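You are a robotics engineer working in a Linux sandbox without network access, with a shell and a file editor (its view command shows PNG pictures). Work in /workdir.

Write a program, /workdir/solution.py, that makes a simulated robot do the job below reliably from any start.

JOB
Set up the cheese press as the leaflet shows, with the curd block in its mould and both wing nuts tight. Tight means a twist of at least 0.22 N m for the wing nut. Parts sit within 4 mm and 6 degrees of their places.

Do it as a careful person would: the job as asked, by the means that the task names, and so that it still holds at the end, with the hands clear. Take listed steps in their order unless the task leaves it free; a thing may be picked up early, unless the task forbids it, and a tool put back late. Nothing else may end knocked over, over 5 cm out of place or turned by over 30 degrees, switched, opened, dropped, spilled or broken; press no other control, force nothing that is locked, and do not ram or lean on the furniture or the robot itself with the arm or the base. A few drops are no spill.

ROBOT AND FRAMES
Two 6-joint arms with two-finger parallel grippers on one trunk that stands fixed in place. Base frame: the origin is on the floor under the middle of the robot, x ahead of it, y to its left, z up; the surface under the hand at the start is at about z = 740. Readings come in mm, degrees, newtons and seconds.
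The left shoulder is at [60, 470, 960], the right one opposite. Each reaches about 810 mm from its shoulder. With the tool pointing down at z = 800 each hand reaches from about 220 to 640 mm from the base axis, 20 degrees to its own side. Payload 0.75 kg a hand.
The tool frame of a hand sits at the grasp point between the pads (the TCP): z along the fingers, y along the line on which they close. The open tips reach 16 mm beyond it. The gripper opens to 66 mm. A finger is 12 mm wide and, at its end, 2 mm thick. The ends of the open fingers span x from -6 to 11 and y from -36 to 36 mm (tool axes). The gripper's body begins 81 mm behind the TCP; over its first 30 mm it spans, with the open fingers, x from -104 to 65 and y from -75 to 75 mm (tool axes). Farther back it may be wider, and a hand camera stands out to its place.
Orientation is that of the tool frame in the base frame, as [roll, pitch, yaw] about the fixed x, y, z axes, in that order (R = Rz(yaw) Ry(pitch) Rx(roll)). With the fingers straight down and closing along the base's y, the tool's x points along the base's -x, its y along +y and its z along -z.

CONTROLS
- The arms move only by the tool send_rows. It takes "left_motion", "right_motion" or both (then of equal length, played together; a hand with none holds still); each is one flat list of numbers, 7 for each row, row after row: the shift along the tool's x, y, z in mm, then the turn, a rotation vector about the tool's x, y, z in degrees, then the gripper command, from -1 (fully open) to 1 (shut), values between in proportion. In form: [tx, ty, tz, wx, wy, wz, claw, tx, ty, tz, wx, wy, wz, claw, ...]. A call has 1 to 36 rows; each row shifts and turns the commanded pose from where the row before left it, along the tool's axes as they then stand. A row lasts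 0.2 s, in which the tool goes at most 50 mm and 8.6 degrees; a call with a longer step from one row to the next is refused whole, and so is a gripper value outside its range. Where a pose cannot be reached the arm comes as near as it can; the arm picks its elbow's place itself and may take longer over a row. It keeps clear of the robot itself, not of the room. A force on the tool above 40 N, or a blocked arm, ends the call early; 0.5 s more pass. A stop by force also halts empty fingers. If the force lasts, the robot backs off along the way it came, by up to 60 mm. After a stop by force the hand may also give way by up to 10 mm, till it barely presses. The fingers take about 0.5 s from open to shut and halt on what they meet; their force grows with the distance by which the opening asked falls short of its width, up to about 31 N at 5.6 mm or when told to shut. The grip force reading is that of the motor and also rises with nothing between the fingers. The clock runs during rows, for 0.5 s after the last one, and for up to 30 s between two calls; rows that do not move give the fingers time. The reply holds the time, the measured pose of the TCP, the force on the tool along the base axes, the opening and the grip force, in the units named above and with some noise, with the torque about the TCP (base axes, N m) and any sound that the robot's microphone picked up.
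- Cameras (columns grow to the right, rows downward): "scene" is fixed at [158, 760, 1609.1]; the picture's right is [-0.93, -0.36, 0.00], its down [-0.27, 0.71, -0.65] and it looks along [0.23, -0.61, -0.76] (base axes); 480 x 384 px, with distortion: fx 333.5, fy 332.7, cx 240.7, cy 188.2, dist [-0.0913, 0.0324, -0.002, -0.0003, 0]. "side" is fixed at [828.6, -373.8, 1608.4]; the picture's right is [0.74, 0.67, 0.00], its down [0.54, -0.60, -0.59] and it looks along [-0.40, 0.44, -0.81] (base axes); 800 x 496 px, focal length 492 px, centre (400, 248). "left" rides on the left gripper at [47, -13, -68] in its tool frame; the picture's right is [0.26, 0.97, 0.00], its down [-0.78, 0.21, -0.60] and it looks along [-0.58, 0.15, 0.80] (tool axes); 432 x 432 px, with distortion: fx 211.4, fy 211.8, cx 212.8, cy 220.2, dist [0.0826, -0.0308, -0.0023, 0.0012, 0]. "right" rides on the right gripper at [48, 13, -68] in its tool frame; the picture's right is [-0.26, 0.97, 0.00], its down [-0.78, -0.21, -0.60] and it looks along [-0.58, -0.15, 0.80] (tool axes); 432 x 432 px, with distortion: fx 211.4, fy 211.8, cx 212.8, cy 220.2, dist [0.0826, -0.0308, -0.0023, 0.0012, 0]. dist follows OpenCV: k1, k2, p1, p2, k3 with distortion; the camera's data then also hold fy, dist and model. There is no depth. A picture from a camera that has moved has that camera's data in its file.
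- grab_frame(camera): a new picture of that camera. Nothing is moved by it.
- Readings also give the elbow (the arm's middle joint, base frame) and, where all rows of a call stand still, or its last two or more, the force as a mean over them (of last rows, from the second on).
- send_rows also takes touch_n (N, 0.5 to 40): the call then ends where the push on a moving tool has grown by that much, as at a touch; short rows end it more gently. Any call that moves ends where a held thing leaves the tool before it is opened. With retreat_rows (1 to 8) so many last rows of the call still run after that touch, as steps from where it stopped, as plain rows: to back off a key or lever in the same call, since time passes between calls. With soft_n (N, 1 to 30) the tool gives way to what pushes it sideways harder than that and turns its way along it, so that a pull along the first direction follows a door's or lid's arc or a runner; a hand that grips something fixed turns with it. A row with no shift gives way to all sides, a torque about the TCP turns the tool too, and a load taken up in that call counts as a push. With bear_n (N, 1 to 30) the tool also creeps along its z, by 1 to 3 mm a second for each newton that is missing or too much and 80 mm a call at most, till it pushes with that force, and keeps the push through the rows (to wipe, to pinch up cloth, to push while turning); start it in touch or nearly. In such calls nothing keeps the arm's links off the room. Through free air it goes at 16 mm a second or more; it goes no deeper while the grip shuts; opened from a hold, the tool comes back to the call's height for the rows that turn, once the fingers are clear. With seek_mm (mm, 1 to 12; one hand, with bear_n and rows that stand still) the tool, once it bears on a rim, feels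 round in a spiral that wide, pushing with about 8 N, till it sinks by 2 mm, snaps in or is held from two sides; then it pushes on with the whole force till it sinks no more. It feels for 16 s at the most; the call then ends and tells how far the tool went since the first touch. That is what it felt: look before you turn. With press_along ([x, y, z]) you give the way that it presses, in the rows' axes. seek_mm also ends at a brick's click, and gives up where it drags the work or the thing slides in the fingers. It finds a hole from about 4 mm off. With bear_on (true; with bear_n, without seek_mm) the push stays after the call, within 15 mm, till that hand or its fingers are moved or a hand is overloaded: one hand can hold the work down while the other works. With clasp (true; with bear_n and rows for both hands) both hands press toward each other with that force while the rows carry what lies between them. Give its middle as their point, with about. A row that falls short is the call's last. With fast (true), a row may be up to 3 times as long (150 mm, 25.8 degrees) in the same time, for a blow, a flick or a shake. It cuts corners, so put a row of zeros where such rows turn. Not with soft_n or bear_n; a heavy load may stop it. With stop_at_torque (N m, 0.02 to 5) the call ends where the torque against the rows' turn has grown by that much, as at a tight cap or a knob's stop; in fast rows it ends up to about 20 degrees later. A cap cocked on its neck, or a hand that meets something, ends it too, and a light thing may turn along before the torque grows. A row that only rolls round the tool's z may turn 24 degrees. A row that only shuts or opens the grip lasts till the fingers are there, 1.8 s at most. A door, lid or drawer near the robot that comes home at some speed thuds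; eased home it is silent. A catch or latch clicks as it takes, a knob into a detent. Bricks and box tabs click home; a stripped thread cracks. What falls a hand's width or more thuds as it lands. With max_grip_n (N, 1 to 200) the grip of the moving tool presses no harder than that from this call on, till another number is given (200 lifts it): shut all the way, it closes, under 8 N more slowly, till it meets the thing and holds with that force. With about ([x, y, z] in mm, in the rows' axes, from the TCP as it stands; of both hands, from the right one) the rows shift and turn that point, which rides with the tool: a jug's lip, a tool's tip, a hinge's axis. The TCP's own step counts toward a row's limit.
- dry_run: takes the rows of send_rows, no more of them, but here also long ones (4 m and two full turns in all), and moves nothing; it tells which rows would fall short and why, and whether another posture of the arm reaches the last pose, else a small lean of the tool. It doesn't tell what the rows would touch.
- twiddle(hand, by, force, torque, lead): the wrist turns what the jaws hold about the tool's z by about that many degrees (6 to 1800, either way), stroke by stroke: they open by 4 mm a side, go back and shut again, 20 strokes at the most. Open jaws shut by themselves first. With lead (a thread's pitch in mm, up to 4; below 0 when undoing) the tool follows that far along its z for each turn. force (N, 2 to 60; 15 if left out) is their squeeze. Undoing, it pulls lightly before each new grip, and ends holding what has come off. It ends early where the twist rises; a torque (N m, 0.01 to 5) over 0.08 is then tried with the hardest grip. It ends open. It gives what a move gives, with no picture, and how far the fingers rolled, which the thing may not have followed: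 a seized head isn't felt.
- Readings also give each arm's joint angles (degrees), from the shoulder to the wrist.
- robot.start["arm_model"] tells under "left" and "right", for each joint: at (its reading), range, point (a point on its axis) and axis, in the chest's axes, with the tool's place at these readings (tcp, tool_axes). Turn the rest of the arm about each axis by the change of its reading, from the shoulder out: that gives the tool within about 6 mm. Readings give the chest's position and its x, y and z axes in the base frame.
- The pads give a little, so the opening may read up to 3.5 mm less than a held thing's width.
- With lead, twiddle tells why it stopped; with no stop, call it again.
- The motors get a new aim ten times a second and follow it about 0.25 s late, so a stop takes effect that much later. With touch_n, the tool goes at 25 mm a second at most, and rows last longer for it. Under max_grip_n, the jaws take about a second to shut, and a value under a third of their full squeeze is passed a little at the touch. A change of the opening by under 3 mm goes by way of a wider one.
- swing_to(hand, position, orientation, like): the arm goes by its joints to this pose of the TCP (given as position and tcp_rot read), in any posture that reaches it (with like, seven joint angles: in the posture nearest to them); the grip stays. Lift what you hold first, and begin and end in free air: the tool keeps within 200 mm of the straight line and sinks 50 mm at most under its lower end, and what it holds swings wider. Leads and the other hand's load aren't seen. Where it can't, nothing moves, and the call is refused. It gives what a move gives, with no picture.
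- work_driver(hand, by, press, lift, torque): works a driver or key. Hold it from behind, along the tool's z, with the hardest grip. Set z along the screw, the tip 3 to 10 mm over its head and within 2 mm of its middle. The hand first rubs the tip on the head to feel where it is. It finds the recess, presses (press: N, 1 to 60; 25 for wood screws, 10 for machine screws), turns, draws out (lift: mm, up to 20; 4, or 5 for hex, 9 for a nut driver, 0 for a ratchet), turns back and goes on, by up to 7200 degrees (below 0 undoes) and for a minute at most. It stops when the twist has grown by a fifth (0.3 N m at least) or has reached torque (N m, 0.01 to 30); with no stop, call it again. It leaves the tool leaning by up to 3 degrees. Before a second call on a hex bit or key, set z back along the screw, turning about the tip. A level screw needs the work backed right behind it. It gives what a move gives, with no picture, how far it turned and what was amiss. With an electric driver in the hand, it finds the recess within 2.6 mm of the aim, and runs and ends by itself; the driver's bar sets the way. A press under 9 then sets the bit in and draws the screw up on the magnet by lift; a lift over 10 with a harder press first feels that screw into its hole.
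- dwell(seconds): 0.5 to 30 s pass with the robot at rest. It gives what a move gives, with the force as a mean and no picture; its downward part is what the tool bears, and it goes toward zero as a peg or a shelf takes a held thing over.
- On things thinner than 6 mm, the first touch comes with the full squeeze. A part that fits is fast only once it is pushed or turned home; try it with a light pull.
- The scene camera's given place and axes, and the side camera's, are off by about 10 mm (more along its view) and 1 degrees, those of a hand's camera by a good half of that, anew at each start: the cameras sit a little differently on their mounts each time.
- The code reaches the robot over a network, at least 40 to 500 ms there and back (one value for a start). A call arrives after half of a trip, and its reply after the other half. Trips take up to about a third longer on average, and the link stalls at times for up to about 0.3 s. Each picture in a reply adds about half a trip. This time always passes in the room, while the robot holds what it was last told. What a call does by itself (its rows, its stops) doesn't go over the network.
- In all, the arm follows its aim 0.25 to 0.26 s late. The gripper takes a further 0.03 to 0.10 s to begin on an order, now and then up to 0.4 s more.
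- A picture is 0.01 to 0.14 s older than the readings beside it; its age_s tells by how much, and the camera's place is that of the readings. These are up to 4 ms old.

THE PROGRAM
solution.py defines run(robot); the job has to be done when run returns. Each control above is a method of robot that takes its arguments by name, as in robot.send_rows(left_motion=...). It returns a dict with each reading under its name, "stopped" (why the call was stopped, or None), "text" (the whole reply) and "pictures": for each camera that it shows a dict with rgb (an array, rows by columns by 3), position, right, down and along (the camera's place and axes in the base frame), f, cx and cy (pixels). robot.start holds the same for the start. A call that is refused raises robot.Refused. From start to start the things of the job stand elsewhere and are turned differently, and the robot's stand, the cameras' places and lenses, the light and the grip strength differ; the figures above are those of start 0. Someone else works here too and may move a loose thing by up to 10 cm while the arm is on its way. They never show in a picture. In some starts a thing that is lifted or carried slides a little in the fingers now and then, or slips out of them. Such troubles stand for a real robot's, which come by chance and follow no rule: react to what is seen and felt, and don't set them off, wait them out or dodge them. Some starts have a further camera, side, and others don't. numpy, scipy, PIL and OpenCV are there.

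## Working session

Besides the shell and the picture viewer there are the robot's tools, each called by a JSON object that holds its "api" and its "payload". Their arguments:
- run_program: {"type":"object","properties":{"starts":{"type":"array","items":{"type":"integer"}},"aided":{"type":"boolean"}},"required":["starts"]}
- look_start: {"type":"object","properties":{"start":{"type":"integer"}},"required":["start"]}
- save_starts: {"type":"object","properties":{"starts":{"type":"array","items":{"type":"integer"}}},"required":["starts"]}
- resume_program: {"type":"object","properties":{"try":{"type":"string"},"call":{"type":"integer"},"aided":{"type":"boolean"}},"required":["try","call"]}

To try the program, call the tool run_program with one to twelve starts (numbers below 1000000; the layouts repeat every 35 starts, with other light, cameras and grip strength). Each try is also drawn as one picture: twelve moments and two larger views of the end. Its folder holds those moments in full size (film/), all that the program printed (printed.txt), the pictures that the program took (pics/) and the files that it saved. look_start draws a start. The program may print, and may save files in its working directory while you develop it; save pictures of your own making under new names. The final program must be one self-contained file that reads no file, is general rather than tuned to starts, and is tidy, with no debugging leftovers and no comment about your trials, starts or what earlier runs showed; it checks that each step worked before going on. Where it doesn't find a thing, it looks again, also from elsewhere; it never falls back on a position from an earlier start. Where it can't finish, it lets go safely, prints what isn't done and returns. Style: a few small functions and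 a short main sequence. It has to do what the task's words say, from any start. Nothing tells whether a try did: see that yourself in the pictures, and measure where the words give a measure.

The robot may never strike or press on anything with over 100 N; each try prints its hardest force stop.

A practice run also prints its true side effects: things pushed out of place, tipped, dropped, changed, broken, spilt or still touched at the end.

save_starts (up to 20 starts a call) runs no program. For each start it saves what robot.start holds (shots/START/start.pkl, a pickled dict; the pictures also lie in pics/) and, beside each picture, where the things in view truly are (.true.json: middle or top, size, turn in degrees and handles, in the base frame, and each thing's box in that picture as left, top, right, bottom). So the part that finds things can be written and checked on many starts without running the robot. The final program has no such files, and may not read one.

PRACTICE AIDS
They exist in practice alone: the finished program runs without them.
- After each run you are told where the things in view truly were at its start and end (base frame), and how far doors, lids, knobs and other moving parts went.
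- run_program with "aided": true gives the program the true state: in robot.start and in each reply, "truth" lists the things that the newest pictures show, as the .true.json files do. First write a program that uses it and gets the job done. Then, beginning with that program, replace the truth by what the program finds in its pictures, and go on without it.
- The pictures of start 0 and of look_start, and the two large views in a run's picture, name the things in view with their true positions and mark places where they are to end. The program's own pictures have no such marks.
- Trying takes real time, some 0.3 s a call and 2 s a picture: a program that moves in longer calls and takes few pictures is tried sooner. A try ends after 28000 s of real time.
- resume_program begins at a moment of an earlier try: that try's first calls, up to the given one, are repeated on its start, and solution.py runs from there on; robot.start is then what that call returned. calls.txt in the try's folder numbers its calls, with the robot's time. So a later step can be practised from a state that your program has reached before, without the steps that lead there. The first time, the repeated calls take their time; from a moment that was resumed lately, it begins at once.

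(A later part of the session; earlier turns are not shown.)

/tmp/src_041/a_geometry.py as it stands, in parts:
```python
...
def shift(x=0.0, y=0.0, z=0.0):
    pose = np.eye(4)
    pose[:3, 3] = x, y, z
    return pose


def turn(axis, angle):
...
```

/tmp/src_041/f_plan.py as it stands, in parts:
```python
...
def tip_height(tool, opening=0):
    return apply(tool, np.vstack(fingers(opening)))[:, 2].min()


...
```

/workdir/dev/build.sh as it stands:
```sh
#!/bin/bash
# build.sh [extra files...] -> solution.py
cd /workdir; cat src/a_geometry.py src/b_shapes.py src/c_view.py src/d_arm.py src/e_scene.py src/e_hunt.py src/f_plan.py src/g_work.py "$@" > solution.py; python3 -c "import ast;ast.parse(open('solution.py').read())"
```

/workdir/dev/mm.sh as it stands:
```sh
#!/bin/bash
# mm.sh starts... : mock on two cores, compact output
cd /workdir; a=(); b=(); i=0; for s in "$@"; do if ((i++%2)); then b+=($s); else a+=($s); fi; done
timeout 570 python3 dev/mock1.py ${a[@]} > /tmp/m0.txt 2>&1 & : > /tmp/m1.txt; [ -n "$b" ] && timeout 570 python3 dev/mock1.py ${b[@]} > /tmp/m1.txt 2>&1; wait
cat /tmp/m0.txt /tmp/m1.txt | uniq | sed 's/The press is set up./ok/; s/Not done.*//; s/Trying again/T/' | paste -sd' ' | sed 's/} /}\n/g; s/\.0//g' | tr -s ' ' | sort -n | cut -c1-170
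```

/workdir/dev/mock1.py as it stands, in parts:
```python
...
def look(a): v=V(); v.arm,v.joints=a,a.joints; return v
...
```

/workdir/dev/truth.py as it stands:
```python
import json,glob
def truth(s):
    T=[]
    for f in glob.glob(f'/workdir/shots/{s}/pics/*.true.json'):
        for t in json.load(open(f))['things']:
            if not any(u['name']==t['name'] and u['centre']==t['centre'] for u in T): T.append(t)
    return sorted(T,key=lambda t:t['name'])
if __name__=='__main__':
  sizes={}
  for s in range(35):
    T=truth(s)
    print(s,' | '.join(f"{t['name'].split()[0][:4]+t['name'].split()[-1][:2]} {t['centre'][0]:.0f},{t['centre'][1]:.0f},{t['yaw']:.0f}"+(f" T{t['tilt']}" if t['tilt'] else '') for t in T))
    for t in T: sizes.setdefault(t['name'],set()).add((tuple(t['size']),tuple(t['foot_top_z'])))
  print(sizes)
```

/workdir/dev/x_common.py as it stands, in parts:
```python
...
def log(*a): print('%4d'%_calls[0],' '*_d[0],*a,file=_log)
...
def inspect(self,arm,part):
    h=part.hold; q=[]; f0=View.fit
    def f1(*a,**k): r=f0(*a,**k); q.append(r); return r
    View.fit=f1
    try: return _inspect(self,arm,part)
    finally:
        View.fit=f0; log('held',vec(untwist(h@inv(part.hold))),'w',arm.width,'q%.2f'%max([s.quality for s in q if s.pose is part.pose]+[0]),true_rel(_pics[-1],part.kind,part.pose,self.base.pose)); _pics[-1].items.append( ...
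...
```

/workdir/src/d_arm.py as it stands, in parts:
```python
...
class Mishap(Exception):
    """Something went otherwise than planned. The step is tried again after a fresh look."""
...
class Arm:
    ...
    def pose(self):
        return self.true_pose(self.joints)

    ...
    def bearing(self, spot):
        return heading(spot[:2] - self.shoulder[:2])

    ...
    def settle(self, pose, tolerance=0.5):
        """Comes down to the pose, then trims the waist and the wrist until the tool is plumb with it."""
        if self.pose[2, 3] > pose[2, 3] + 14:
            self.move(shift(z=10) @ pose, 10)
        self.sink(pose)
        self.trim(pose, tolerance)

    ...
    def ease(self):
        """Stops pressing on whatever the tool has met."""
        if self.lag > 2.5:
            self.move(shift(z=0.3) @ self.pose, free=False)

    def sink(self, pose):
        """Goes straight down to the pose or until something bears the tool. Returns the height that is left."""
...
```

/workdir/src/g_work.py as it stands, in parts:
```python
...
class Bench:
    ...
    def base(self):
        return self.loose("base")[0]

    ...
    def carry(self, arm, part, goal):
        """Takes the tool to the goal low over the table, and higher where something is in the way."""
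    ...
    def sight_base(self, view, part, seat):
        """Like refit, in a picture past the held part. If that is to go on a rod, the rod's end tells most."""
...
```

```bash
cd /workdir; diff -r /tmp/src_041 src | head -220; grep -n "reach\|tug\|start_thread" dev/mock*.py
```

```text
diff -r /tmp/src_041/d_arm.py src/d_arm.py
187a188,200
>     def tug(self):
>         """Pulls gently upward. True if what the fingers hold stays fast."""
>         level = self.pose
>         for pull in range(2, 17, 2):
>             self.move(shift(z=pull) @ level, free=False)
>             rise = self.pose[2, 3] - level[2, 3]
>             if rise > 6 or self.force[2] < -7 and rise < pull - 2:
>                 break
>         fast = rise < 6 or self.force[2] < -9
>         if fast:
>             self.move(shift(z=-1) @ level, free=False)
>         return fast
> 
diff -r /tmp/src_041/e_hunt.py src/e_hunt.py
103a104,107
> def is_like(shape, pose, other):
>     return shape.distances(apply(inv(other) @ pose, shape.corners)).max() < 4
> 
> 
107c111
<         if all(shape.distances(apply(inv(other) @ pose, shape.corners)).max() > 4 for other in kept):
---
>         if not any(is_like(shape, pose, other) for other in kept):
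139c143
<     """Scores and poses for a part in any attitude, the best first. They count for less where it would not stay."""
---
>     """Scores and poses for a part in any attitude, the best first. They count for less where it would not stay, and for more at the first hint."""
151c155
<             found.append((score - behind_leaflet(pose, known), pose))
---
>             found.append((score + 0.06 * is_like(shape, pose, hints[0]) - behind_leaflet(pose, known), pose))
diff -r /tmp/src_041/e_scene.py src/e_scene.py
11c11,12
<         self.seat = self.hold = None
---
>         self.seat = self.hold = self.arm = None
>         self.clarity, self.turned, self.bears = 0.0, 0.0, False
diff -r /tmp/src_041/g_work.py src/g_work.py
114c114,115
<                 best = max(best, hunt(views + self.stoop(part), part, known, seats, [pose for _, pose in found[:3]])[0], key=lambda pair: pair[0])
---
>                 found = hunt(views + self.stoop(part), part, known, seats, [last] + [pose for _, pose in found[:3]])
>                 best = max(best, found[0], key=lambda pair: pair[0])
138c139
<                   for slide, swing, yaw in product(slides, (0, 7, -7, 15, -15), {0, spin, -spin})]
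---
>                   for slide, swing, yaw in product(slides, (0, 7, -7, 15, -15, 28, -28), {0, spin, -spin})]
143c144
<         part.pose, part.hold = found.pose, inv(found.pose) @ arm.pose
---
>         part.pose, part.hold, part.clarity = found.pose, inv(found.pose) @ arm.pose, found.quality
149a151,166
>     def reach(self, arm, part, tool):
>         """Brings the open fingers round a part."""
>         arm.move(tool @ shift(z=-27))
>         arm.trim(tool @ shift(z=-27), 1.5)
>         arm.move(tool @ shift(z=-8), 6)
>         if arm.sink(tool) > 4.5:
>             raise Mishap(f"the fingers do not get round the {part.kind}")
>         arm.ease()
>         sag = arm.sag.copy()
>         if abs(arm.force[2]) < 5:
>             arm.trim(tool, 2)
>             if arm.pose[2, 3] > tool[2, 3] + 2.5:
>                 arm.sink(tool)
>                 arm.trim(tool, 2)
>         arm.sag = sag  # the fingertips may have dragged on the table
> 
161,169c178
<         arm.move(tool @ shift(z=-27))
<         arm.trim(tool @ shift(z=-27), 1.5)
<         arm.move(tool @ shift(z=-8), 6)
<         if arm.sink(tool) > 4.5:
<             raise Mishap(f"the fingers do not get round the {part.kind}")
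<         arm.ease()
<         if abs(arm.force[2]) < 5:
<             arm.trim(tool, 2)
<             arm.sink(tool)
---
>         self.reach(arm, part, tool)
176a186,188
>         if part.kind == "nut" and part.pose[2, 3] > TABLE + 155 and not part.upset and arm.tug():
>             self.leave_nut(arm, part)
>             raise Mishap("the nut is on its thread already")
246a259
>             arm.grip(arm.opening or min(arm.width + 11, OPEN), max_grip_n=200)
248c261
<             arm.grip(OPEN, max_grip_n=200)
---
>             arm.grip(OPEN)
287a301
>             clarity = part.clarity * (part.kind == "curd")
290c304
<             return error[2] < depth + 5 and norm(error[3:5]) < 4
---
>             return error[2] < depth + 5 and norm(error[3:5]) < 4 and part.clarity > 0.68 * clarity
294c308
<         aside, drift = np.zeros(2), turn("z", arm.bearing(self.base.spot))[:2, 0] * 0.8
---
>         aside, drift = np.zeros(2), turn("z", arm.bearing(self.base.spot))[:2, 0] * (-1.2 if part.kind == "curd" else 0.8)
331,340c345,351
<         level = arm.pose
<         for pull in range(2, 17, 2):
<             arm.move(shift(z=pull) @ level, free=False)
<             rise = arm.pose[2, 3] - level[2, 3]
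<             if rise > 6 or arm.force[2] < -7 and rise < pull - 2:
<                 break
<         held = rise < 6 or arm.force[2] < -9
<         if held:
<             arm.move(shift(z=-1) @ level, free=False)
<         return held
---
>         return arm.tug()
> 
>     def leave_nut(self, arm, nut):
>         """Lets go of a nut that has taken the thread."""
>         nut.seat, nut.arm, nut.doubtful = inv(self.base.pose) @ upright(arm.pose @ inv(nut.hold)), arm, False
>         self.let_go(arm, nut)
>         nut.pose = self.base.pose @ nut.seat
510c521
<             seat, part.arm = inv(self.base.pose) @ upright(arm.pose @ inv(part.hold)), arm
---
>             return self.leave_nut(arm, part)
512c523
<         if kind == "nut" or self.is_seated(arm.look(), part, seat):
---
>         if self.is_seated(arm.look(), part, seat):
520,523c531,534
<         while nut.turned < angle and not nut.bears:
<             if nut.turned > 3600:
<                 nut.seat, nut.doubtful = None, True
<                 raise Mishap("the nut turns without going down")
---
>         for _ in range(20):
>             if nut.turned > angle or nut.bears:
>                 nut.arm.grip(OPEN)
>                 return True
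527,528c538,539
<         nut.arm.grip(OPEN)
<         return True
---
>         nut.seat, nut.doubtful = None, True
>         raise Mishap("the nut does not go down")
```

```bash
cd /workdir; cat dev/mock1.py | head -120; cat dev/x_t.py | head -30
```

```text
# ideal-robot smoke test of the whole logic on true layouts: mock1.py 0 1 2
import sys,os; os.environ['OMP_NUM_THREADS']='1'; sys.path.insert(0,'/workdir/dev')
from truth import truth as _T
os.makedirs('/tmp/mock%s'%sys.argv[1],exist_ok=True); os.chdir('/tmp/mock%s'%sys.argv[1])
exec(open('/workdir/solution.py').read().split('# ---- dev helpers')[0])
NAMES={'cheese mould':'mould','cross bar':'bar','curd block':'curd','curd board':'board','drain grid':'grid','press base':'base','press block':'block','spacer sleeve':'sleeve','wing nut':'nut'}
FRICTION*=0; SAG*=0; find_mount=lambda p,n,w:n; calibrate=lambda *a:None
class V:
    def agreement(s,*a): return 1
    def fit(s,shape,start,spread,*a,**k): return Sighting(start,0,1,None) if k else Sighting(min((W.held[0].pose@y for y in symmetries(W.held[0].kind)),key=lambda x:norm(x-start)),1,1,None)
def look(a): v=V(); v.arm,v.joints=a,a.joints; return v
Arm.look=look; View=V
def sight(view,kind,pose,spread,others,prior=None):
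    t=min((p for p in W.parts if p.kind==kind),key=lambda p:norm(p.pose[:3,3]-pose[:3,3]))
    return Sighting(min((t.pose@y for y in symmetries(kind)),key=lambda x:norm(x-pose)),float(norm(t.pose[:3,3]-pose[:3,3])<15),1,None)
def find(views,kind,known,count=1,spread=None):
    return [Part(kind,p.pose) for p in W.parts if p.kind==kind and not any(k.kind==kind and norm(k.spot-p.spot)<10 for k in known)][:count]
def hunt(views,part,known,*a): return [(1,find(views,part.kind,known)[0].pose)]
exec('# ---- dev helpers'+open('/workdir/dev/x_common.py').read().split('# ---- dev helpers')[1])
class World:
    class Refused(Exception): pass
    def __init__(s,n):
        s.start=pickle.load(open(f'/workdir/shots/{n}/start.pkl','rb')); s.r={k:v for k,v in s.start.items() if k not in('pictures',)}
        s.parts=[Part(NAMES[t['name']],flat(*t['centre'][:2],t['yaw']+90*(t['name']=='curd board'),t['centre'][2]-20 if t['name']=='curd block' else TABLE)) for t in _T(n) if t['name'] in NAMES]
        s.base=[p for p in s.parts if p.kind=='base'][0]; s.A={h:Arm(s,h) for h in('left','right')}; s.cmd={h:a.pose for h,a in s.A.items()}; s.held=None; s.rows=0; s.hits={}
    def swing_to(s,hand,position,orientation,like): s.cmd[hand]=frame(position,Rotation.from_euler('xyz',orientation,degrees=True).as_matrix()); return dict(s.r,stopped=None)
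    def send_rows(s,left_motion=None,right_motion=None,**k):
        h='left' if left_motion else 'right'; R=np.reshape(left_motion or right_motion,(-1,7)); assert len(R)<=36; a=s.A[h]; r=s.r=dict(s.r,stopped=None); s.rows+=len(R)+2.5; M=0.03; Fz=0
        for row in R:
            assert norm(row[:3])<=50 and abs(row[6])<=1 and norm(row[3:6])<=(24 if not row[:5].any() else 8.6),row
            old=s.cmd[h]; T=s.cmd[h]=old@twist(row[:6]); op=(1-row[6])*33; w=op; pad=apply(T,(3,0,8)); dyaw=(heading(old[:,1])-heading(T[:,1])+180)%360-180
            if a.slack(T)<-6: s.hits['limit '+vec(a.solve(T)//10*10)]=_calls[0]
            if op<1 and not s.held and r[h+'_grip_width']>1:
                for p in s.parts:
                    if p.kind!='board' and p.shape.distances(apply(inv(p.pose)@T,[(3,y,z) for y in range(-30,31,2) for z in(4,8,12)])).min()<0: s.held=(p,inv(T)@p.pose,h)
            if s.held and s.held[2]==h:
                p,rel,_=s.held; w=8 if p is s.base else FITS[p.kind].width-1 if p.kind!='nut' or abs(rel[:3,3]@rel[:3,0])<12 else 4
                if op>1:
                    s.held=None; w=op
                    if p is not s.base and not hasattr(p,'turned'): p.pose=flat(*p.spot,heading(p.pose[:,0]),TABLE+(FITS[p.kind].seat if norm(p.spot-s.base.spot)<(92 if p.kind in('nut','sleeve') else 5) and p.pose[2,3]>770 else 0))
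                elif p is s.base:
                    rear=max(rods(p.pose),key=lambda x:norm(x-pad[:2])); spot=pad[:2]; rear=spot+(rear-spot)*176/norm(rear-spot); p.pose=flat(*(spot+rear)/2,heading(spot-rear))
                elif hasattr(p,'turned'):
                    p.turned+=dyaw; p.pose=p.pose@shift(z=-dyaw*PITCH/360)@turn('z',-dyaw); T=T.copy(); z=T[2,3]; T[:3,3]=(p.pose@inv(rel))[:3,3]; Fz=2*(T[2,3]-z); M+=max(p.turned-2000,0)*.01
                    if M>k.get('stop_at_torque',9): r['stopped']='torque'; s.cmd[h]=T; break
                else:
                    p.pose=T@rel
                    if p.kind=='nut' and 905<p.pose[2,3]<912 and min(norm(rods(s.base.pose)-p.spot,axis=1))<2: p.turned=0
                    g=min((gap(p.shape,p.pose,solids([o])),o.kind) for o in s.parts if o is not p)
                    if g[0]<-2 and not(norm(p.spot-s.base.spot)<6 or min(norm(rods(s.base.pose)-p.spot,axis=1))<6): s.hits[p.kind+' hits '+g[1]]=_calls[0]
            elif 20<op<30 and (N:=[p for p in s.parts if hasattr(p,'turned') and norm(p.pose[:3,3]-pad)<15]):
                p=N[0]; rel=(heading(p.pose[:,0])-heading(T[:,0])+90)%180-90
                if rel>52: p.turned+=rel-52; p.pose=p.pose@shift(z=-(rel-52)*PITCH/360)@turn('z',52-rel)
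                M=.03+max(p.turned-2000,0)*.01*(rel>50)
                if M>k.get('stop_at_torque',9): r['stopped']='torque'; break
                continue
            elif op<1 and T[2,3]<775:
                p=min((p for p in s.parts if p.kind in FITS),key=lambda p:gap(hand(0),T,solids([p]))); p.pose=shift(*(T-old)[:2,3])@p.pose
            if T[2,3]<960 and op>1 or s.held:
                g=min((gap(hand(round(w)),T,solids([o])),o.kind) for o in s.parts if not s.held or o is not s.held[0])
                if g[0]<-2: s.hits['hand hits '+g[1]]=_calls[0]
        r.update({h+'_position':T[:3,3],h+'_tcp_rot':Rotation.from_matrix(T[:3,:3]).as_euler('xyz',degrees=True),h+'_grip_width':w,h+'_wrist_torque':[0,0,M],h+'_wrist_force':[0,0,Fz]}); return r
for n in sys.argv[1:]:
    W=World(n); _calls[0]=0; _log=open(f'/tmp/mock_{n}.txt','w',buffering=1); t=time.time(); print(n,end=' '); _run(W)
    tr=open(f'/tmp/mock_{n}.txt').read(); print('   calls',_calls[0],'sim %.0f cpu %.0f'%(W.rows*.2,time.time()-t),'picks',tr.count(' pick '),'tows',tr.count(' tow '),'pulls',tr.count(' push '),W.hits,flush=True)
np.set_printoptions(precision=2)
def v2(v): return '['+' '.join('%.2f'%x for x in v)+']'
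_wrap(Arm,'steer',lambda s,r,g,free=True,**k: log('   st',int(free),sys._getframe(3).f_code.co_name[:6],'way',*s.way[[1,2,4]].astype(int),'err',v2((s.joints-s.goal)[[1,2,4]]),'aim-j',v2((s.aim-s.joints)[[1,2,4]]),'sag',v2(s.sag[[1,2,4]]),'z %.1f %.1f'%(s.true_pose(s.goal)[2,3],s.pose[2,3])))
def _run(robot):
    b=restore(robot,'/workdir/runs/029_start42/state_338.pkl')
    b.persist(b.install,'mould'); b.persist(b.install,'curd')
```

```bash
cd /workdir; python3 - <<'E'
import sys; sys.path.insert(0,'/workdir/dev'); from ed import *
sub('/workdir/dev/mock1.py',"        s.base=[p for p in s.parts","        for p in s.parts: del p.turned\n        s.base=[p for p in s.parts")
E
dev/build.sh; dev/mm.sh 0 7 13 19
cat > dev/x_inj.py <<'E'

# ---- dev: force a wedged curd, and nuts left on their rods
CALL_CAP=1500
_ins=Bench.insert; _st=Bench.start_thread; _n=[]; _c=[]
def insert(self,arm,part,seat):
    if part.kind!='curd' or _c: return _ins(self,arm,part,seat)
    _c.append(1); out=turn('z',arm.bearing(self.base.spot))[:2,0]; rise=50
    tool=lambda z:shift(*(-6*out),z)@self.base.pose@seat@part.hold
    self.carry(arm,part,tool(rise+40)); self.sight_base(self.inspect(arm,part),part,seat)
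    arm.settle(tool(rise+8)); arm.sink(tool(rise+9-tip_height(part.hold))); log('WEDGED'); arm.look(); arm.ease()
Bench.insert=insert
def start_thread(self,arm,nut,home):
    _n.append(1)
    if len(_n)==1:
        r=_st(self,arm,nut,home)
        if not r: _n.pop(); return r
        log('LOST threaded')
    elif len(_n)==2: arm.sink(home); arm.ease(); log('LOST perched')
    else: return _st(self,arm,nut,home)
    arm.least_width=-math.inf; raise Mishap('injected loss')
Bench.start_thread=start_thread
E
dev/build.sh dev/x_common.py dev/x_inj.py
```

```text
0 ok calls 563 sim 781 cpu 18 picks 11 tows 2 pulls 0 {}
7 ok calls 656 sim 866 cpu 24 picks 14 tows 2 pulls 1 {'curd hits grid': 37, 'hand hits bar': 291}
13 ok calls 592 sim 791 cpu 19 picks 13 tows 2 pulls 0 {'hand hits nut': 427}
19 ok calls 753 sim 1007 cpu 19 picks 16 tows 2 pulls 3 {'hand hits bar': 272, 'hand hits base': 429, 'hand hits nut': 584}
```

{"api": "run_program", "payload": {"starts": [129,130,132,133,135,148,155,140], "aided": true}}

```text
start 129: the program ran to its end; ended at 1496 s after 991 calls; force stops 0; side effects: none; picture: runs/042_start129/film.png
truly, at the start (base frame, mm): press base middle [469.0, 110.0, 827.0], turned 4.0 degrees; drain grid middle [588.0, 311.0, 746.0], turned -1.0 degrees; cheese mould middle [258.0, 199.0, 765.0], turned 107.0 degrees; curd block middle [477.0, 319.0, 760.0], turned -72.0 degrees; press block middle [354.0, -107.0, 760.0], turned 10.0 degrees; cross bar middle [700.0, -174.0, 749.0], turned -170.0 degrees; spacer sleeve middle [450.0, -42.0, 750.0], turned -36.0 degrees; spacer sleeve middle [400.0, -30.0, 750.0], turned 2.0 degrees; wing nut middle [472.0, -96.0, 752.0], turned 141.0 degrees; wing nut middle [370.0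, -254.0, 752.0], turned -15.0 degrees
truly, at the end (base frame, mm): press base middle [341.0, -55.0, 827.0], turned 127.0 degrees; drain grid middle [340.0, -55.0, 781.0], turned -53.0 degrees; cheese mould middle [341.0, -55.0, 812.0], turned 127.0 degrees; curd block middle [339.0, -53.0, 807.0], turned -53.0 degrees; press block middle [341.0, -55.0, 847.0], turned -53.0 degrees; cross bar middle [341.0, -56.0, 876.0], turned 127.0 degrees; spacer sleeve middle [288.0, 15.0, 895.0], turned -138.0 degrees; spacer sleeve middle [394.0, -126.0, 895.0], turned -31.0 degrees; wing nut middle [288.0, 15.0, 917.0], turned 173.0 degrees; wing nut middle [394.0, -126.0, 917.0], turned 33.0 degrees; curd board middle [470.0, 470.0, 746.0], turned -90.0 degrees
Trying again: the block has moved.
Trying again: injected loss.
Trying again: the nut is on its thread already.
Trying again: injected loss.
The press is set up.

start 130: the program ran to its end; ended at 1302 s after 883 calls; force stops 0; side effects: none; picture: runs/042_start130/film.png
truly, at the start (base frame, mm): press base middle [480.0, -80.0, 827.0], turned -90.0 degrees; drain grid middle [482.0, 165.0, 746.0], turned -100.0 degrees; cheese mould middle [305.0, 134.0, 765.0], turned -20.0 degrees; curd block middle [592.0, 203.0, 760.0], turned 17.0 degrees; press block middle [327.0, -131.0, 760.0], turned 178.0 degrees; cross bar middle [578.0, -495.0, 749.0], turned 137.0 degrees; spacer sleeve middle [611.0, -107.0, 750.0], turned -123.0 degrees; spacer sleeve middle [270.0, -350.0, 750.0], turned -76.0 degrees; wing nut middle [389.0, -352.0, 752.0], turned 174.0 degrees; wing nut middle [350.0, -409.0, 752.0], turned 58.0 degrees
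truly, at the end (base frame, mm): press base middle [334.0, -46.0, 827.0], turned -51.0 degrees; drain grid middle [334.0, -45.0, 781.0], turned -51.0 degrees; cheese mould middle [333.0, -45.0, 812.0], turned 129.0 degrees; curd block middle [334.0, -43.0, 807.0], turned -52.0 degrees; press block middle [333.0, -46.0, 847.0], turned 129.0 degrees; cross bar middle [333.0, -45.0, 876.0], turned 129.0 degrees; spacer sleeve middle [278.0, 23.0, 895.0], turned -152.0 degrees; spacer sleeve middle [389.0, -114.0, 895.0], turned -72.0 degrees; wing nut middle [278.0, 23.0, 917.0], turned -162.0 degrees; wing nut middle [389.0, -114.0, 917.0], turned -134.0 degrees; curd board middle [495.0, 302.0, 746.0], turned -101.0 degrees
Trying again: the curd has shifted in the fingers.
Trying again: injected loss.
Trying again: the nut is on its thread already.
Trying again: injected loss.
The press is set up.

start 132: the program ran to its end; ended at 1393 s after 841 calls; force stops 0; side effects: none; picture: runs/042_start132/film.png
truly, at the start (base frame, mm): press base middle [451.0, 102.0, 827.0], turned 22.0 degrees; drain grid middle [322.0, 294.0, 746.0], turned 110.0 degrees; cheese mould middle [522.0, 323.0, 765.0], turned -83.0 degrees; curd block middle [631.0, 323.0, 760.0], turned -114.0 degrees; press block middle [282.0, -133.0, 760.0], turned 69.0 degrees; cross bar middle [659.0, -162.0, 749.0], turned -75.0 degrees; spacer sleeve middle [627.0, 82.0, 750.0], turned 112.0 degrees; spacer sleeve middle [503.0, -181.0, 750.0], turned 28.0 degrees; wing nut middle [376.0, -88.0, 752.0], turned -11.0 degrees; wing nut middle [568.0, -104.0, 752.0], turned 63.0 degrees
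truly, at the end (base frame, mm): press base middle [330.0, -59.0, 827.0], turned -51.0 degrees; drain grid middle [331.0, -59.0, 781.0], turned -51.0 degrees; cheese mould middle [331.0, -60.0, 812.0], turned -50.0 degrees; curd block middle [330.0, -59.0, 807.0], turned 129.0 degrees; press block middle [330.0, -60.0, 847.0], turned 130.0 degrees; cross bar middle [330.0, -59.0, 876.0], turned -51.0 degrees; spacer sleeve middle [274.0, 10.0, 895.0], turned 88.0 degrees; spacer sleeve middle [386.0, -127.0, 895.0], turned 155.0 degrees; wing nut middle [386.0, -127.0, 917.0], turned -134.0 degrees; wing nut middle [274.0, 9.0, 917.0], turned 31.0 degrees; curd board middle [520.0, 470.0, 746.0], turned -90.0 degrees
Trying again: the bar does not show where it was.
Trying again: the nut was not caught.
Trying again: injected loss.
Trying again: the nut is on its thread already.
Trying again: injected loss.
The press is set up.

start 133: the program ran to its end; ended at 2668 s after 1502 calls; force stops 5, the hardest at 45 N; side effects: none; picture: runs/042_start133/film.png
truly, at the start (base frame, mm): press base middle [563.0, 55.0, 827.0], turned -89.0 degrees; drain grid middle [604.0, 278.0, 746.0], turned -97.0 degrees; cheese mould middle [307.0, 201.0, 765.0], turned -174.0 degrees; curd block middle [502.0, 290.0, 760.0], turned -81.0 degrees; press block middle [688.0, -160.0, 760.0], turned -154.0 degrees; cross bar middle [371.0, -353.0, 749.0], turned 156.0 degrees; spacer sleeve middle [462.0, -124.0, 750.0], turned 35.0 degrees; spacer sleeve middle [516.0, -165.0, 750.0], turned -175.0 degrees; wing nut middle [414.0, -7.0, 752.0], turned -168.0 degrees; wing nut middle [374.0, -82.0, 752.0], turned 177.0 degrees
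truly, at the end (base frame, mm): press base middle [338.0, -50.0, 827.0], turned -56.0 degrees; drain grid middle [339.0, -49.0, 781.0], turned -56.0 degrees; cheese mould middle [338.0, -51.0, 812.0], turned 123.0 degrees; curd block middle [338.0, -53.0, 807.0], turned -56.0 degrees; press block middle [337.0, -52.0, 847.0], turned 123.0 degrees; cross bar middle [371.0, -353.0, 749.0], turned 156.0 degrees; spacer sleeve middle [535.0, -433.0, 750.0], turned -156.0 degrees; spacer sleeve middle [516.0, -165.0, 750.0], turned -175.0 degrees; wing nut middle [445.0, -224.0, 752.0], turned -147.0 degrees; wing nut middle [476.0, -287.0, 752.0], turned 23.0 degrees; curd board middle [520.0, 420.0, 746.0], turned -90.0 degrees
Trying again: the arm was held up.
Trying again: the arm was held up.
Trying again: the block does not go in.
Trying again: the arm was held up.
Trying again: the arm was held up.
Trying again: the curd does not show where it was.
Trying again: the curd is too far for this grip.
Trying again: the curd was not caught.
Trying again: the curd has moved.
Trying again: the curd was not caught.
Trying again: the curd is too far for this grip.
Trying again: the curd was not caught.
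Trying again: the curd was not caught.
Trying again: the curd was not caught.
Trying again: the curd has moved.
Trying again: the part has left the fingers.
Trying again: the part has left the fingers.
Trying again: the base does not show where it was.
call cap

start 135: the program ran to its end; ended at 1232 s after 747 calls; force stops 2, the hardest at 44 N; side effects: none; picture: runs/042_start135/film.png
truly, at the start (base frame, mm): press base middle [438.0, 96.0, 827.0], turned -101.0 degrees; drain grid middle [595.0, 346.0, 746.0], turned 76.0 degrees; cheese mould middle [440.0, 301.0, 765.0], turned 22.0 degrees; curd block middle [361.0, 507.0, 766.0], turned -49.0 degrees; press block middle [460.0, -185.0, 760.0], turned 58.0 degrees; cross bar middle [613.0, -194.0, 749.0], turned -79.0 degrees; spacer sleeve middle [264.0, -255.0, 750.0], turned -26.0 degrees; spacer sleeve middle [336.0, -88.0, 750.0], turned -93.0 degrees; wing nut middle [580.0, 148.0, 752.0], turned -115.0 degrees; wing nut middle [544.0, -186.0, 752.0], turned -78.0 degrees; curd board middle [413.0, 430.0, 746.0], turned -71.0 degrees
truly, at the end (base frame, mm): press base middle [333.0, -40.0, 827.0], turned -48.0 degrees; drain grid middle [334.0, -39.0, 781.0], turned -48.0 degrees; cheese mould middle [336.0, -42.0, 827.0], turned 136.0 degrees; curd block middle [339.0, -41.0, 821.0], turned 136.0 degrees; press block middle [316.0, -46.0, 879.0], turned 134.0 degrees; cross bar middle [613.0, -194.0, 749.0], turned -79.0 degrees; spacer sleeve middle [264.0, -255.0, 750.0], turned -26.0 degrees; spacer sleeve middle [268.0, -189.0, 750.0], turned 166.0 degrees; wing nut middle [580.0, 148.0, 752.0], turned -115.0 degrees; wing nut middle [544.0, -186.0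, 752.0], turned -78.0 degrees; curd board middle [413.0, 430.0, 746.0], turned -71.0 degrees
Trying again: the arm was held up.
Trying again: the arm was held up.
Trying again: the arm was held up.
Trying again: the arm was held up.
Trying again: the arm was held up.
Trying again: the arm was held up.
Trying again: the arm was held up.
Trying again: the arm was held up.
Trying again: the arm was held up.
Gave up: the arm was held up. Not done: fit the block, fit the bar, fit the right sleeve, fit the left sleeve, screw on the right nut, screw on the left nut, tighten the left nut, tighten the right nut, check the left nut, check the right nut.

start 148: the program ran to its end; ended at 3177 s after 1502 calls; force stops 0; side effects: none; picture: runs/042_start148/film.png
truly, at the start (base frame, mm): press base middle [401.0, -17.0, 827.0], turned -50.0 degrees; drain grid middle [636.0, 206.0, 746.0], turned 10.0 degrees; cheese mould middle [389.0, 223.0, 765.0], turned -177.0 degrees; curd block middle [434.0, 375.0, 772.0], turned -174.0 degrees; press block middle [526.0, -240.0, 760.0], turned -12.0 degrees; cross bar middle [653.0, -451.0, 749.0], turned 74.0 degrees; spacer sleeve middle [630.0, -281.0, 750.0], turned 105.0 degrees; spacer sleeve middle [416.0, -260.0, 750.0], turned 116.0 degrees; wing nut middle [597.0, -20.0, 752.0], turned 59.0 degrees; wing nut middle [267.0, -309.0, 752.0], turned 76.0 degrees; curd board middle [457.0, 338.0, 746.0], turned -73.0 degrees
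truly, at the end (base frame, mm): press base middle [370.0, -27.0, 827.0], turned -35.0 degrees; drain grid middle [636.0, 206.0, 746.0], turned 10.0 degrees; cheese mould middle [389.0, 223.0, 765.0], turned -177.0 degrees; curd block middle [434.0, 375.0, 772.0], turned -174.0 degrees; press block middle [526.0, -240.0, 760.0], turned -12.0 degrees; cross bar middle [653.0, -451.0, 749.0], turned 74.0 degrees; spacer sleeve middle [630.0, -281.0, 750.0], turned 105.0 degrees; spacer sleeve middle [440.0, -199.0, 750.0], turned 118.0 degrees; wing nut middle [597.0, -20.0, 752.0], turned 59.0 degrees; wing nut middle [267.0, -309.0, 752.0], turned 76.0 degrees; curd board middle [457.0, 338.0, 746.0], turned -73.0 degrees; leaflet middle [837.0, -107.0, 873.0], turned -95.0 degrees
Trying again: the block does not show where it was.
Trying again: the block was not caught.
Trying again: the block was not caught.
Trying again: the block was not caught.
Trying again: the block was not caught.
Trying again: the sleeve does not show where it was.
call cap

start 155: the program ran to its end; ended at 3137 s after 1503 calls; force stops 0; side effects: cp mould is still touched; picture: runs/042_start155/film.png
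truly, at the start (base frame, mm): press base middle [489.0, 44.0, 827.0], turned -92.0 degrees; drain grid middle [521.0, 254.0, 746.0], turned 100.0 degrees; cheese mould middle [246.0, 191.0, 765.0], turned -34.0 degrees; curd block middle [552.0, 492.0, 766.0], turned 99.0 degrees; press block middle [231.0, -116.0, 760.0], turned -122.0 degrees; cross bar middle [578.0, -199.0, 749.0], turned 5.0 degrees; spacer sleeve middle [440.0, -399.0, 750.0], turned 180.0 degrees; spacer sleeve middle [330.0, -304.0, 750.0], turned 36.0 degrees; wing nut middle [293.0, -5.0, 752.0], turned 139.0 degrees; wing nut middle [499.0, -398.0, 752.0], turned 20.0 degrees; leaflet middle [720.0, 135.0, 873.0], turned -99.0 degrees
truly, at the end (base frame, mm): press base middle [333.0, -52.0, 827.0], turned -54.0 degrees; drain grid middle [333.0, -53.0, 781.0], turned -54.0 degrees; cheese mould middle [335.0, -50.0, 876.0], turned -54.0 degrees; curd block middle [504.0, -305.0, 760.0], turned -159.0 degrees; press block middle [389.0, -487.0, 760.0], turned 176.0 degrees; cross bar middle [578.0, -199.0, 749.0], turned 5.0 degrees; spacer sleeve middle [440.0, -399.0, 750.0], turned 180.0 degrees; spacer sleeve middle [330.0, -304.0, 750.0], turned 36.0 degrees; wing nut middle [300.0, -248.0, 752.0], turned -136.0 degrees; wing nut middle [499.0, -398.0, 752.0], turned 20.0 degrees; curd board middle [462.0, 434.0, 746.0], turned -94.0 degrees; leaflet middle [720.0, 135.0, 873.0], turned -99.0 degrees
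Trying again: the curd has moved.
Trying again: the curd was not caught.
Trying again: the curd was not caught.
Trying again: the curd was not caught.
Trying again: the curd was not caught.
Trying again: the arm was held up.
Trying again: the curd does not show where it was.
Trying again: the curd was not caught.
Trying again: the mould does not show where it was.
call cap

start 140: the program ran to its end; ended at 1429 s after 802 calls; force stops 0; side effects: none; picture: runs/042_start140/film.png
truly, at the start (base frame, mm): press base middle [501.0, 45.0, 827.0], turned 8.0 degrees; drain grid middle [525.0, 228.0, 746.0], turned -131.0 degrees; cheese mould middle [449.0, 363.0, 765.0], turned 28.0 degrees; curd block middle [459.0, 534.0, 772.0], turned 130.0 degrees; press block middle [301.0, -108.0, 760.0], turned -159.0 degrees; cross bar middle [376.0, -235.0, 749.0], turned -2.0 degrees; spacer sleeve middle [551.0, -316.0, 750.0], turned 72.0 degrees; spacer sleeve middle [250.0, 99.0, 750.0], turned -51.0 degrees; wing nut middle [332.0, 134.0, 752.0], turned -102.0 degrees; wing nut middle [548.0, -208.0, 752.0], turned 49.0 degrees; curd board middle [533.0, 516.0, 746.0], turned -76.0 degrees
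truly, at the end (base frame, mm): press base middle [327.0, -58.0, 827.0], turned -52.0 degrees; drain grid middle [326.0, -58.0, 781.0], turned 128.0 degrees; cheese mould middle [328.0, -57.0, 812.0], turned 128.0 degrees; curd block middle [331.0, -56.0, 807.0], turned 128.0 degrees; press block middle [328.0, -59.0, 847.0], turned -52.0 degrees; cross bar middle [327.0, -58.0, 876.0], turned 128.0 degrees; spacer sleeve middle [381.0, -127.0, 895.0], turned -20.0 degrees; spacer sleeve middle [273.0, 11.0, 895.0], turned 106.0 degrees; wing nut middle [273.0, 12.0, 917.0], turned 169.0 degrees; wing nut middle [381.0, -127.0, 917.0], turned -119.0 degrees; curd board middle [533.0, 516.0, 746.0], turned -76.0 degrees
Trying again: injected loss.
Trying again: the nut is on its thread already.
Trying again: injected loss.
The press is set up.
```

```bash
cd /workdir; head -90 runs/042_start148/trace.txt | cut -c1-260; grep -c . runs/042_start148/trace.txt; awk '{print $2}' runs/042_start148/trace.txt | sort | uniq -c | sort -rn | head
```

```text
   0  persist survey
   0   survey
   2    aligned True [0.0 0.1 0.0 0.1 0.1 0.0] [0.0 -0.8 -0.6 0.0 0.0 0.0]
   5    aligned True [0.0 0.1 0.0 0.1 -0.0 0.0] [0.0 -0.8 -0.6 0.0 0.0 0.0]
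  30    relocate block(560,-300,740|0 t0)
  36     hunt [32, 34, 36] 0.09(662,-450,782|75 t65) 0.07(665,-428,786|79 t65) 0.02(615,-475,807|-131 t31)
  42     hunt [38, 40, 42] 0.10(617,-487,780|-105 t0) 0.05(642,-487,786|86 t65) 0.05(649,-468,786|-99 t65)
  48     hunt [44, 46, 48] 0.10(669,-478,783|-104 t65) 0.06(667,-464,785|-103 t65) -0.04(560,-295,740|-2 t0)
  54     hunt [50, 52, 54] 0.08(659,-463,785|74 t65) 0.08(617,-512,780|-106 t0) 0.05(666,-436,793|76 t42)
  60     hunt [56, 58, 60] 0.09(682,-421,786|77 t65) 0.03(560,-299,740|1 t0) 0.02(681,-418,791|70 t59)
  66     hunt [62, 64, 66] 0.05(660,-360,793|-107 t0) 0.05(537,-206,764|170 t90) 0.04(536,-206,764|170 t90)
  72     hunt [68, 70, 72] 0.03(560,-297,740|0 t0) 0.01(575,-430,767|-106 t65) -0.00(336,9,914|118 t90)
  78     hunt [74, 76, 78] 0.09(627,-418,780|75 t0) 0.08(623,-434,780|74 t0) 0.07(624,-418,780|73 t0)
  84     hunt [80, 82, 84] 0.14(624,-458,779|76 t41) 0.14(622,-439,785|81 t41) 0.13(622,-494,780|-105 t0)
  90     hunt [86, 88, 90] 0.04(561,-298,740|1 t0) 0.02(538,-223,764|-11 t90) 0.02(551,-226,764|168 t90)
  97     hunt [93, 95, 97] 0.29(529,-232,740|-9 t0) 0.19(345,82,793|41 t0) 0.18(533,-209,764|-10 t90)
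 104     hunt [93, 95, 97, 100, 102, 104] 0.16(344,82,794|41 t0) 0.14(334,71,782|-139 t0) 0.11(344,82,794|40 t0)
 111     hunt [107, 109, 111] 0.22(432,29,799|131 t65) 0.22(432,31,800|-48 t65) 0.18(432,30,799|131 t64)
 117     hunt [107, 109, 111, 113, 115, 117] 0.28(527,-236,740|-6 t0) 0.28(528,-237,740|174 t0) 0.17(533,-216,764|170 t90)
 123     hunt [119, 121, 123] 0.41(531,-236,740|-8 t0) 0.35(321,89,819|39 t17) 0.09(320,103,806|41 t90)
 130     hunt [119, 121, 123, 126, 128, 130] 0.29(315,86,820|41 t24) 0.29(319,90,821|40 t24) 0.18(531,-237,740|-11 t0)
 137     hunt [133, 135, 137] 0.19(436,348,791|6 t65) 0.18(437,348,790|6 t67) 0.17(437,348,790|7 t66)
 143     hunt [139, 141, 143] 0.17(497,364,740|108 t0) 0.13(482,335,740|17 t0) 0.13(483,335,751|-163 t0)
 149     hunt [145, 147, 149] 0.31(530,-233,740|171 t0) 0.27(419,332,793|-173 t0) 0.22(426,331,780|-172 t0)
 156     hunt [145, 147, 149, 152, 154, 156] 0.22(418,332,793|-173 t0) 0.17(417,335,794|-173 t8) 0.16(425,331,780|-172 t0)
 163     hunt [159, 161, 163] 0.22(431,323,800|-72 t60) 0.10(438,325,740|-162 t0) 0.09(434,317,787|108 t60)
 169     hunt [165, 167, 169] 0.17(497,364,740|107 t0) 0.11(503,327,781|18 t65) 0.11(503,327,780|-162 t65)
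 175     hunt [171, 173, 175] 0.15(430,318,800|23 t54) 0.09(434,319,795|20 t65) 0.07(457,320,792|37 t54)
 175     at block(315,86,820|41 t24) [320.1 79.7 801.9] {((526.0, -240.0, 760.0), -12.0, 0)}
 175    relocate sleeve(560,-300,740|0 t0)
 182     hunt [178, 180, 182] 0.12(460,-80,797|-152 t23) 0.10(420,-258,760|29 t0) 0.04(461,-77,799|-151 t0)
 188     hunt [184, 186, 188] 0.33(639,-276,760|131 t0) 0.30(649,-275,750|-89 t90) 0.13(457,-77,794|-54 t35)
 194     hunt [184, 186, 188, 190, 192, 194] 0.20(455,-81,798|-131 t22) 0.17(456,-79,796|-104 t16) 0.16(639,-276,760|18 t0)
 200     hunt [196, 198, 200] 0.13(634,-280,760|-179 t0) 0.12(634,-280,760|75 t0) 0.09(637,-271,750|143 t90)
 206     hunt [202, 204, 206] 0.26(647,-264,760|179 t0) 0.23(654,-259,750|129 t90) 0.08(731,-787,750|57 t90)
 212     hunt [202, 204, 206, 208, 210, 212] 0.12(631,-281,760|151 t0) 0.11(638,-274,750|-45 t90) 0.08(648,-264,760|178 t0)
 218     hunt [214, 216, 218] 0.05(632,-278,740|-137 t0) 0.04(627,-282,760|179 t0) 0.03(629,-269,750|-171 t90)
 224     hunt [220, 222, 224] 0.37(634,-276,740|-148 t0) 0.29(643,-280,750|66 t90) 0.29(420,-258,760|56 t0)
 230     hunt [220, 222, 224, 226, 228, 230] 0.24(420,-258,760|53 t0) 0.13(643,-282,750|64 t90) 0.12(386,29,803|146 t0)
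 236     hunt [232, 234, 236] 0.26(419,-261,760|50 t0) 0.17(423,-62,786|-73 t90) 0.14(637,-270,750|150 t90)
 242     hunt [232, 234, 236, 238, 240, 242] 0.19(638,-267,750|170 t90) 0.19(647,-279,750|-102 t90) 0.19(636,-277,740|-148 t0)
 248     hunt [244, 246, 248] 0.43(642,-272,740|78 t0) 0.43(651,-271,750|-87 t90) 0.36(448,-189,740|-160 t0)
 254     hunt [244, 246, 248, 250, 252, 254] 0.31(448,-189,740|-160 t0) 0.21(643,-273,760|-144 t0) 0.19(640,-271,740|78 t0)
 260     hunt [256, 258, 260] 0.04(497,-793,750|2 t90) 0.04(560,-300,740|0 t0) -0.00(439,-82,896|132 t90)
 266     hunt [262, 264, 266] 0.58(445,-192,740|-159 t0) 0.42(634,-272,740|1 t0) 0.27(436,-191,770|-13 t6)
 272     hunt [262, 264, 266, 268, 270, 272] 0.29(445,-196,740|-129 t0) 0.27(446,-196,760|-13 t0) 0.25(635,-271,740|1 t0)
 279     hunt [275, 277, 279] 0.50(629,-265,750|-161 t90) 0.41(633,-276,740|118 t0) 0.28(349,22,816|123 t27)
 286     hunt [275, 277, 279, 282, 284, 286] 0.26(349,23,817|123 t27) 0.22(632,-282,740|128 t0) 0.21(632,-282,740|117 t0)
 293     hunt [289, 291, 293] 0.30(628,-260,750|10 t90) 0.30(626,-258,750|-164 t90) 0.28(629,-264,750|7 t90)
 300     hunt [289, 291, 293, 296, 298, 300] 0.17(452,-4,804|42 t0) 0.12(632,-282,760|87 t0) 0.11(462,-7,783|163 t90)
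 307     hunt [303, 305, 307] 0.57(643,-288,750|39 t90) 0.55(638,-283,740|130 t0) 0.41(425,-157,782|-8 t56)
 314     hunt [303, 305, 307, 310, 312, 314] 0.45(425,-159,781|-8 t56) 0.43(421,-153,785|0 t57) 0.33(630,-272,750|-137 t90)
 321     hunt [317, 319, 321] 0.34(632,-270,740|-2 t0) 0.15(363,215,750|94 t90) 0.15(343,214,750|94 t90)
 327     hunt [323, 325, 327] 0.07(426,280,750|-75 t90) 0.07(429,280,750|-77 t90) 0.06(560,-300,740|0 t0)
 333     hunt [329, 331, 333] 0.60(628,-265,750|31 t90) 0.52(639,-282,750|30 t90) 0.43(637,-279,760|148 t0)
 340     hunt [329, 331, 333, 336, 338, 340] 0.21(631,-269,750|28 t90) 0.20(635,-280,760|45 t0) 0.13(421,231,750|175 t64)
 347     hunt [343, 345, 347] 0.11(414,226,751|-89 t80) 0.08(413,224,750|-76 t90) 0.08(413,224,750|92 t90)
 353     hunt [349, 351, 353] 0.09(578,233,750|98 t90) 0.09(597,240,750|-83 t90) 0.06(560,-300,740|0 t0)
 359     hunt [355, 357, 359] 0.06(560,-300,740|0 t0) 0.04(361,234,769|-83 t90) 0.03(364,219,750|-87 t90)
 359     at sleeve(433,-174,769|-8 t56) [429.1 -166.4 774.9] {((630.0, -281.0, 750.0), 105.0, 0), ((440.0, -199.0, 750.0), 118.0, 0)}
 359    relocate sleeve(560,-300,740|0 t0)
 366     hunt [362, 364, 366] 0.23(637,-277,740|-153 t0) 0.23(645,-269,750|120 t90) 0.04(442,-197,760|51 t0)
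 372     hunt [362, 364, 366, 368, 370, 372] 0.10(645,-267,750|119 t90) 0.09(635,-278,740|-154 t0) 0.09(642,-268,750|139 t90)
 378     hunt [374, 376, 378] 0.29(639,-276,760|146 t0) 0.25(649,-275,750|-90 t90) 0.21(445,-193,740|-116 t0)
 384     hunt [374, 376, 378, 380, 382, 384] 0.17(445,-193,740|-124 t0) 0.13(639,-276,760|146 t0) 0.12(648,-276,750|-92 t90)
 390     hunt [386, 388, 390] 0.11(636,-270,750|149 t90) 0.10(643,-284,750|-116 t90) 0.09(641,-285,750|-133 t90)
 396     hunt [392, 394, 396] 0.29(653,-259,750|132 t90) 0.29(654,-258,750|133 t90) 0.29(647,-264,740|-127 t0)
 402     hunt [392, 394, 396, 398, 400, 402] 0.10(652,-260,750|136 t90) 0.09(648,-264,740|-127 t0) 0.05(631,-281,740|-175 t0)
 408     hunt [404, 406, 408] 0.03(559,-300,740|0 t0) 0.02(632,-278,760|-120 t0) 0.00(627,-282,740|54 t0)
 414     hunt [410, 412, 414] 0.36(443,-196,740|162 t0) 0.11(440,-193,760|-50 t0) 0.04(560,-300,740|0 t0)
 420     hunt [410, 412, 414, 416, 418, 420] 0.31(445,-197,740|157 t0) 0.31(445,-196,760|-50 t0) 0.31(445,-196,740|-84 t0)
 426     hunt [422, 424, 426] 0.18(638,-270,750|149 t90) 0.16(644,-285,750|-119 t90) 0.02(560,-300,740|-0 t0)
 432     hunt [428, 430, 432] 0.21(448,-189,740|-145 t0) 0.03(560,-300,740|0 t0) 0.01(440,-192,750|-162 t0)
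 438     hunt [434, 436, 438] 0.04(560,-300,740|0 t0) 0.02(497,-788,750|3 t90) 0.02(497,-792,750|2 t90)
 444     hunt [440, 442, 444] 0.48(444,-193,760|117 t0) 0.45(445,-193,740|-162 t0) 0.26(455,-194,750|-99 t90)
 450     hunt [440, 442, 444, 446, 448, 450] 0.25(445,-196,740|-154 t0) 0.24(446,-196,760|113 t0) 0.16(456,-194,750|-95 t90)
 457     hunt [453, 455, 457] 0.53(629,-265,750|-159 t90) 0.49(633,-275,760|-66 t0) 0.14(633,-275,738|-2 t0)
 464     hunt [453, 455, 457, 460, 462, 464] 0.31(349,19,814|137 t16) 0.25(348,18,815|136 t0) 0.22(632,-282,760|-12 t0)
 471     hunt [467, 469, 471] 0.30(627,-259,750|-170 t90) 0.25(631,-281,750|7 t90) 0.21(630,-275,760|127 t0)
 478     hunt [467, 469, 471, 474, 476, 478] 0.16(469,-20,784|-131 t90) 0.11(453,-24,794|-63 t0) 0.10(467,-19,787|-157 t62)
 485     hunt [481, 483, 485] 0.64(631,-273,750|39 t90) 0.57(644,-288,750|39 t90) 0.55(638,-283,740|-1 t0)
 492     hunt [481, 483, 485, 488, 490, 492] 0.34(629,-274,750|39 t90) 0.29(638,-280,740|130 t0) 0.13(331,46,923|110 t0)
 499     hunt [495, 497, 499] 0.20(363,215,750|94 t90) 0.14(363,216,753|-87 t90) 0.14(363,215,750|94 t90)
 505     hunt [501, 503, 505] 0.09(429,281,750|104 t90) 0.06(432,280,750|-85 t90) 0.06(560,-300,740|0 t0)
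 511     hunt [507, 509, 511] 0.51(638,-281,750|31 t90) 0.50(639,-283,750|31 t90) 0.44(637,-279,760|133 t0)
 518     hunt [507, 509, 511, 514, 516, 518] 0.23(634,-280,760|6 t0) 0.22(635,-280,760|132 t0) 0.20(639,-286,750|31 t90)
 525     hunt [521, 523, 525] 0.16(413,228,756|-85 t80) 0.14(423,238,750|-176 t90) 0.11(412,225,750|-90 t90)
 531     hunt [527, 529, 531] 0.15(596,244,765|-81 t90) 0.12(578,233,750|98 t90) 0.11(597,240,750|-82 t90)
 537     hunt [533, 535, 537] 0.06(560,-300,740|0 t0) 0.04(359,239,778|94 t90) 0.04(364,219,750|-85 t90)
 537     at sleeve(629,-274,750|39 t90) [635.6 -281.3 750.5] {((630.0, -281.0, 750.0), 105.0, 0), ((440.0, -199.0, 750.0), 118.0, 0)}
276
    213 hunt
     10 relocate
      9 at
      8 see
      7 MISS
      6 pick
      6 !!
      5 sunk
      3 persist
      2 aligned
```

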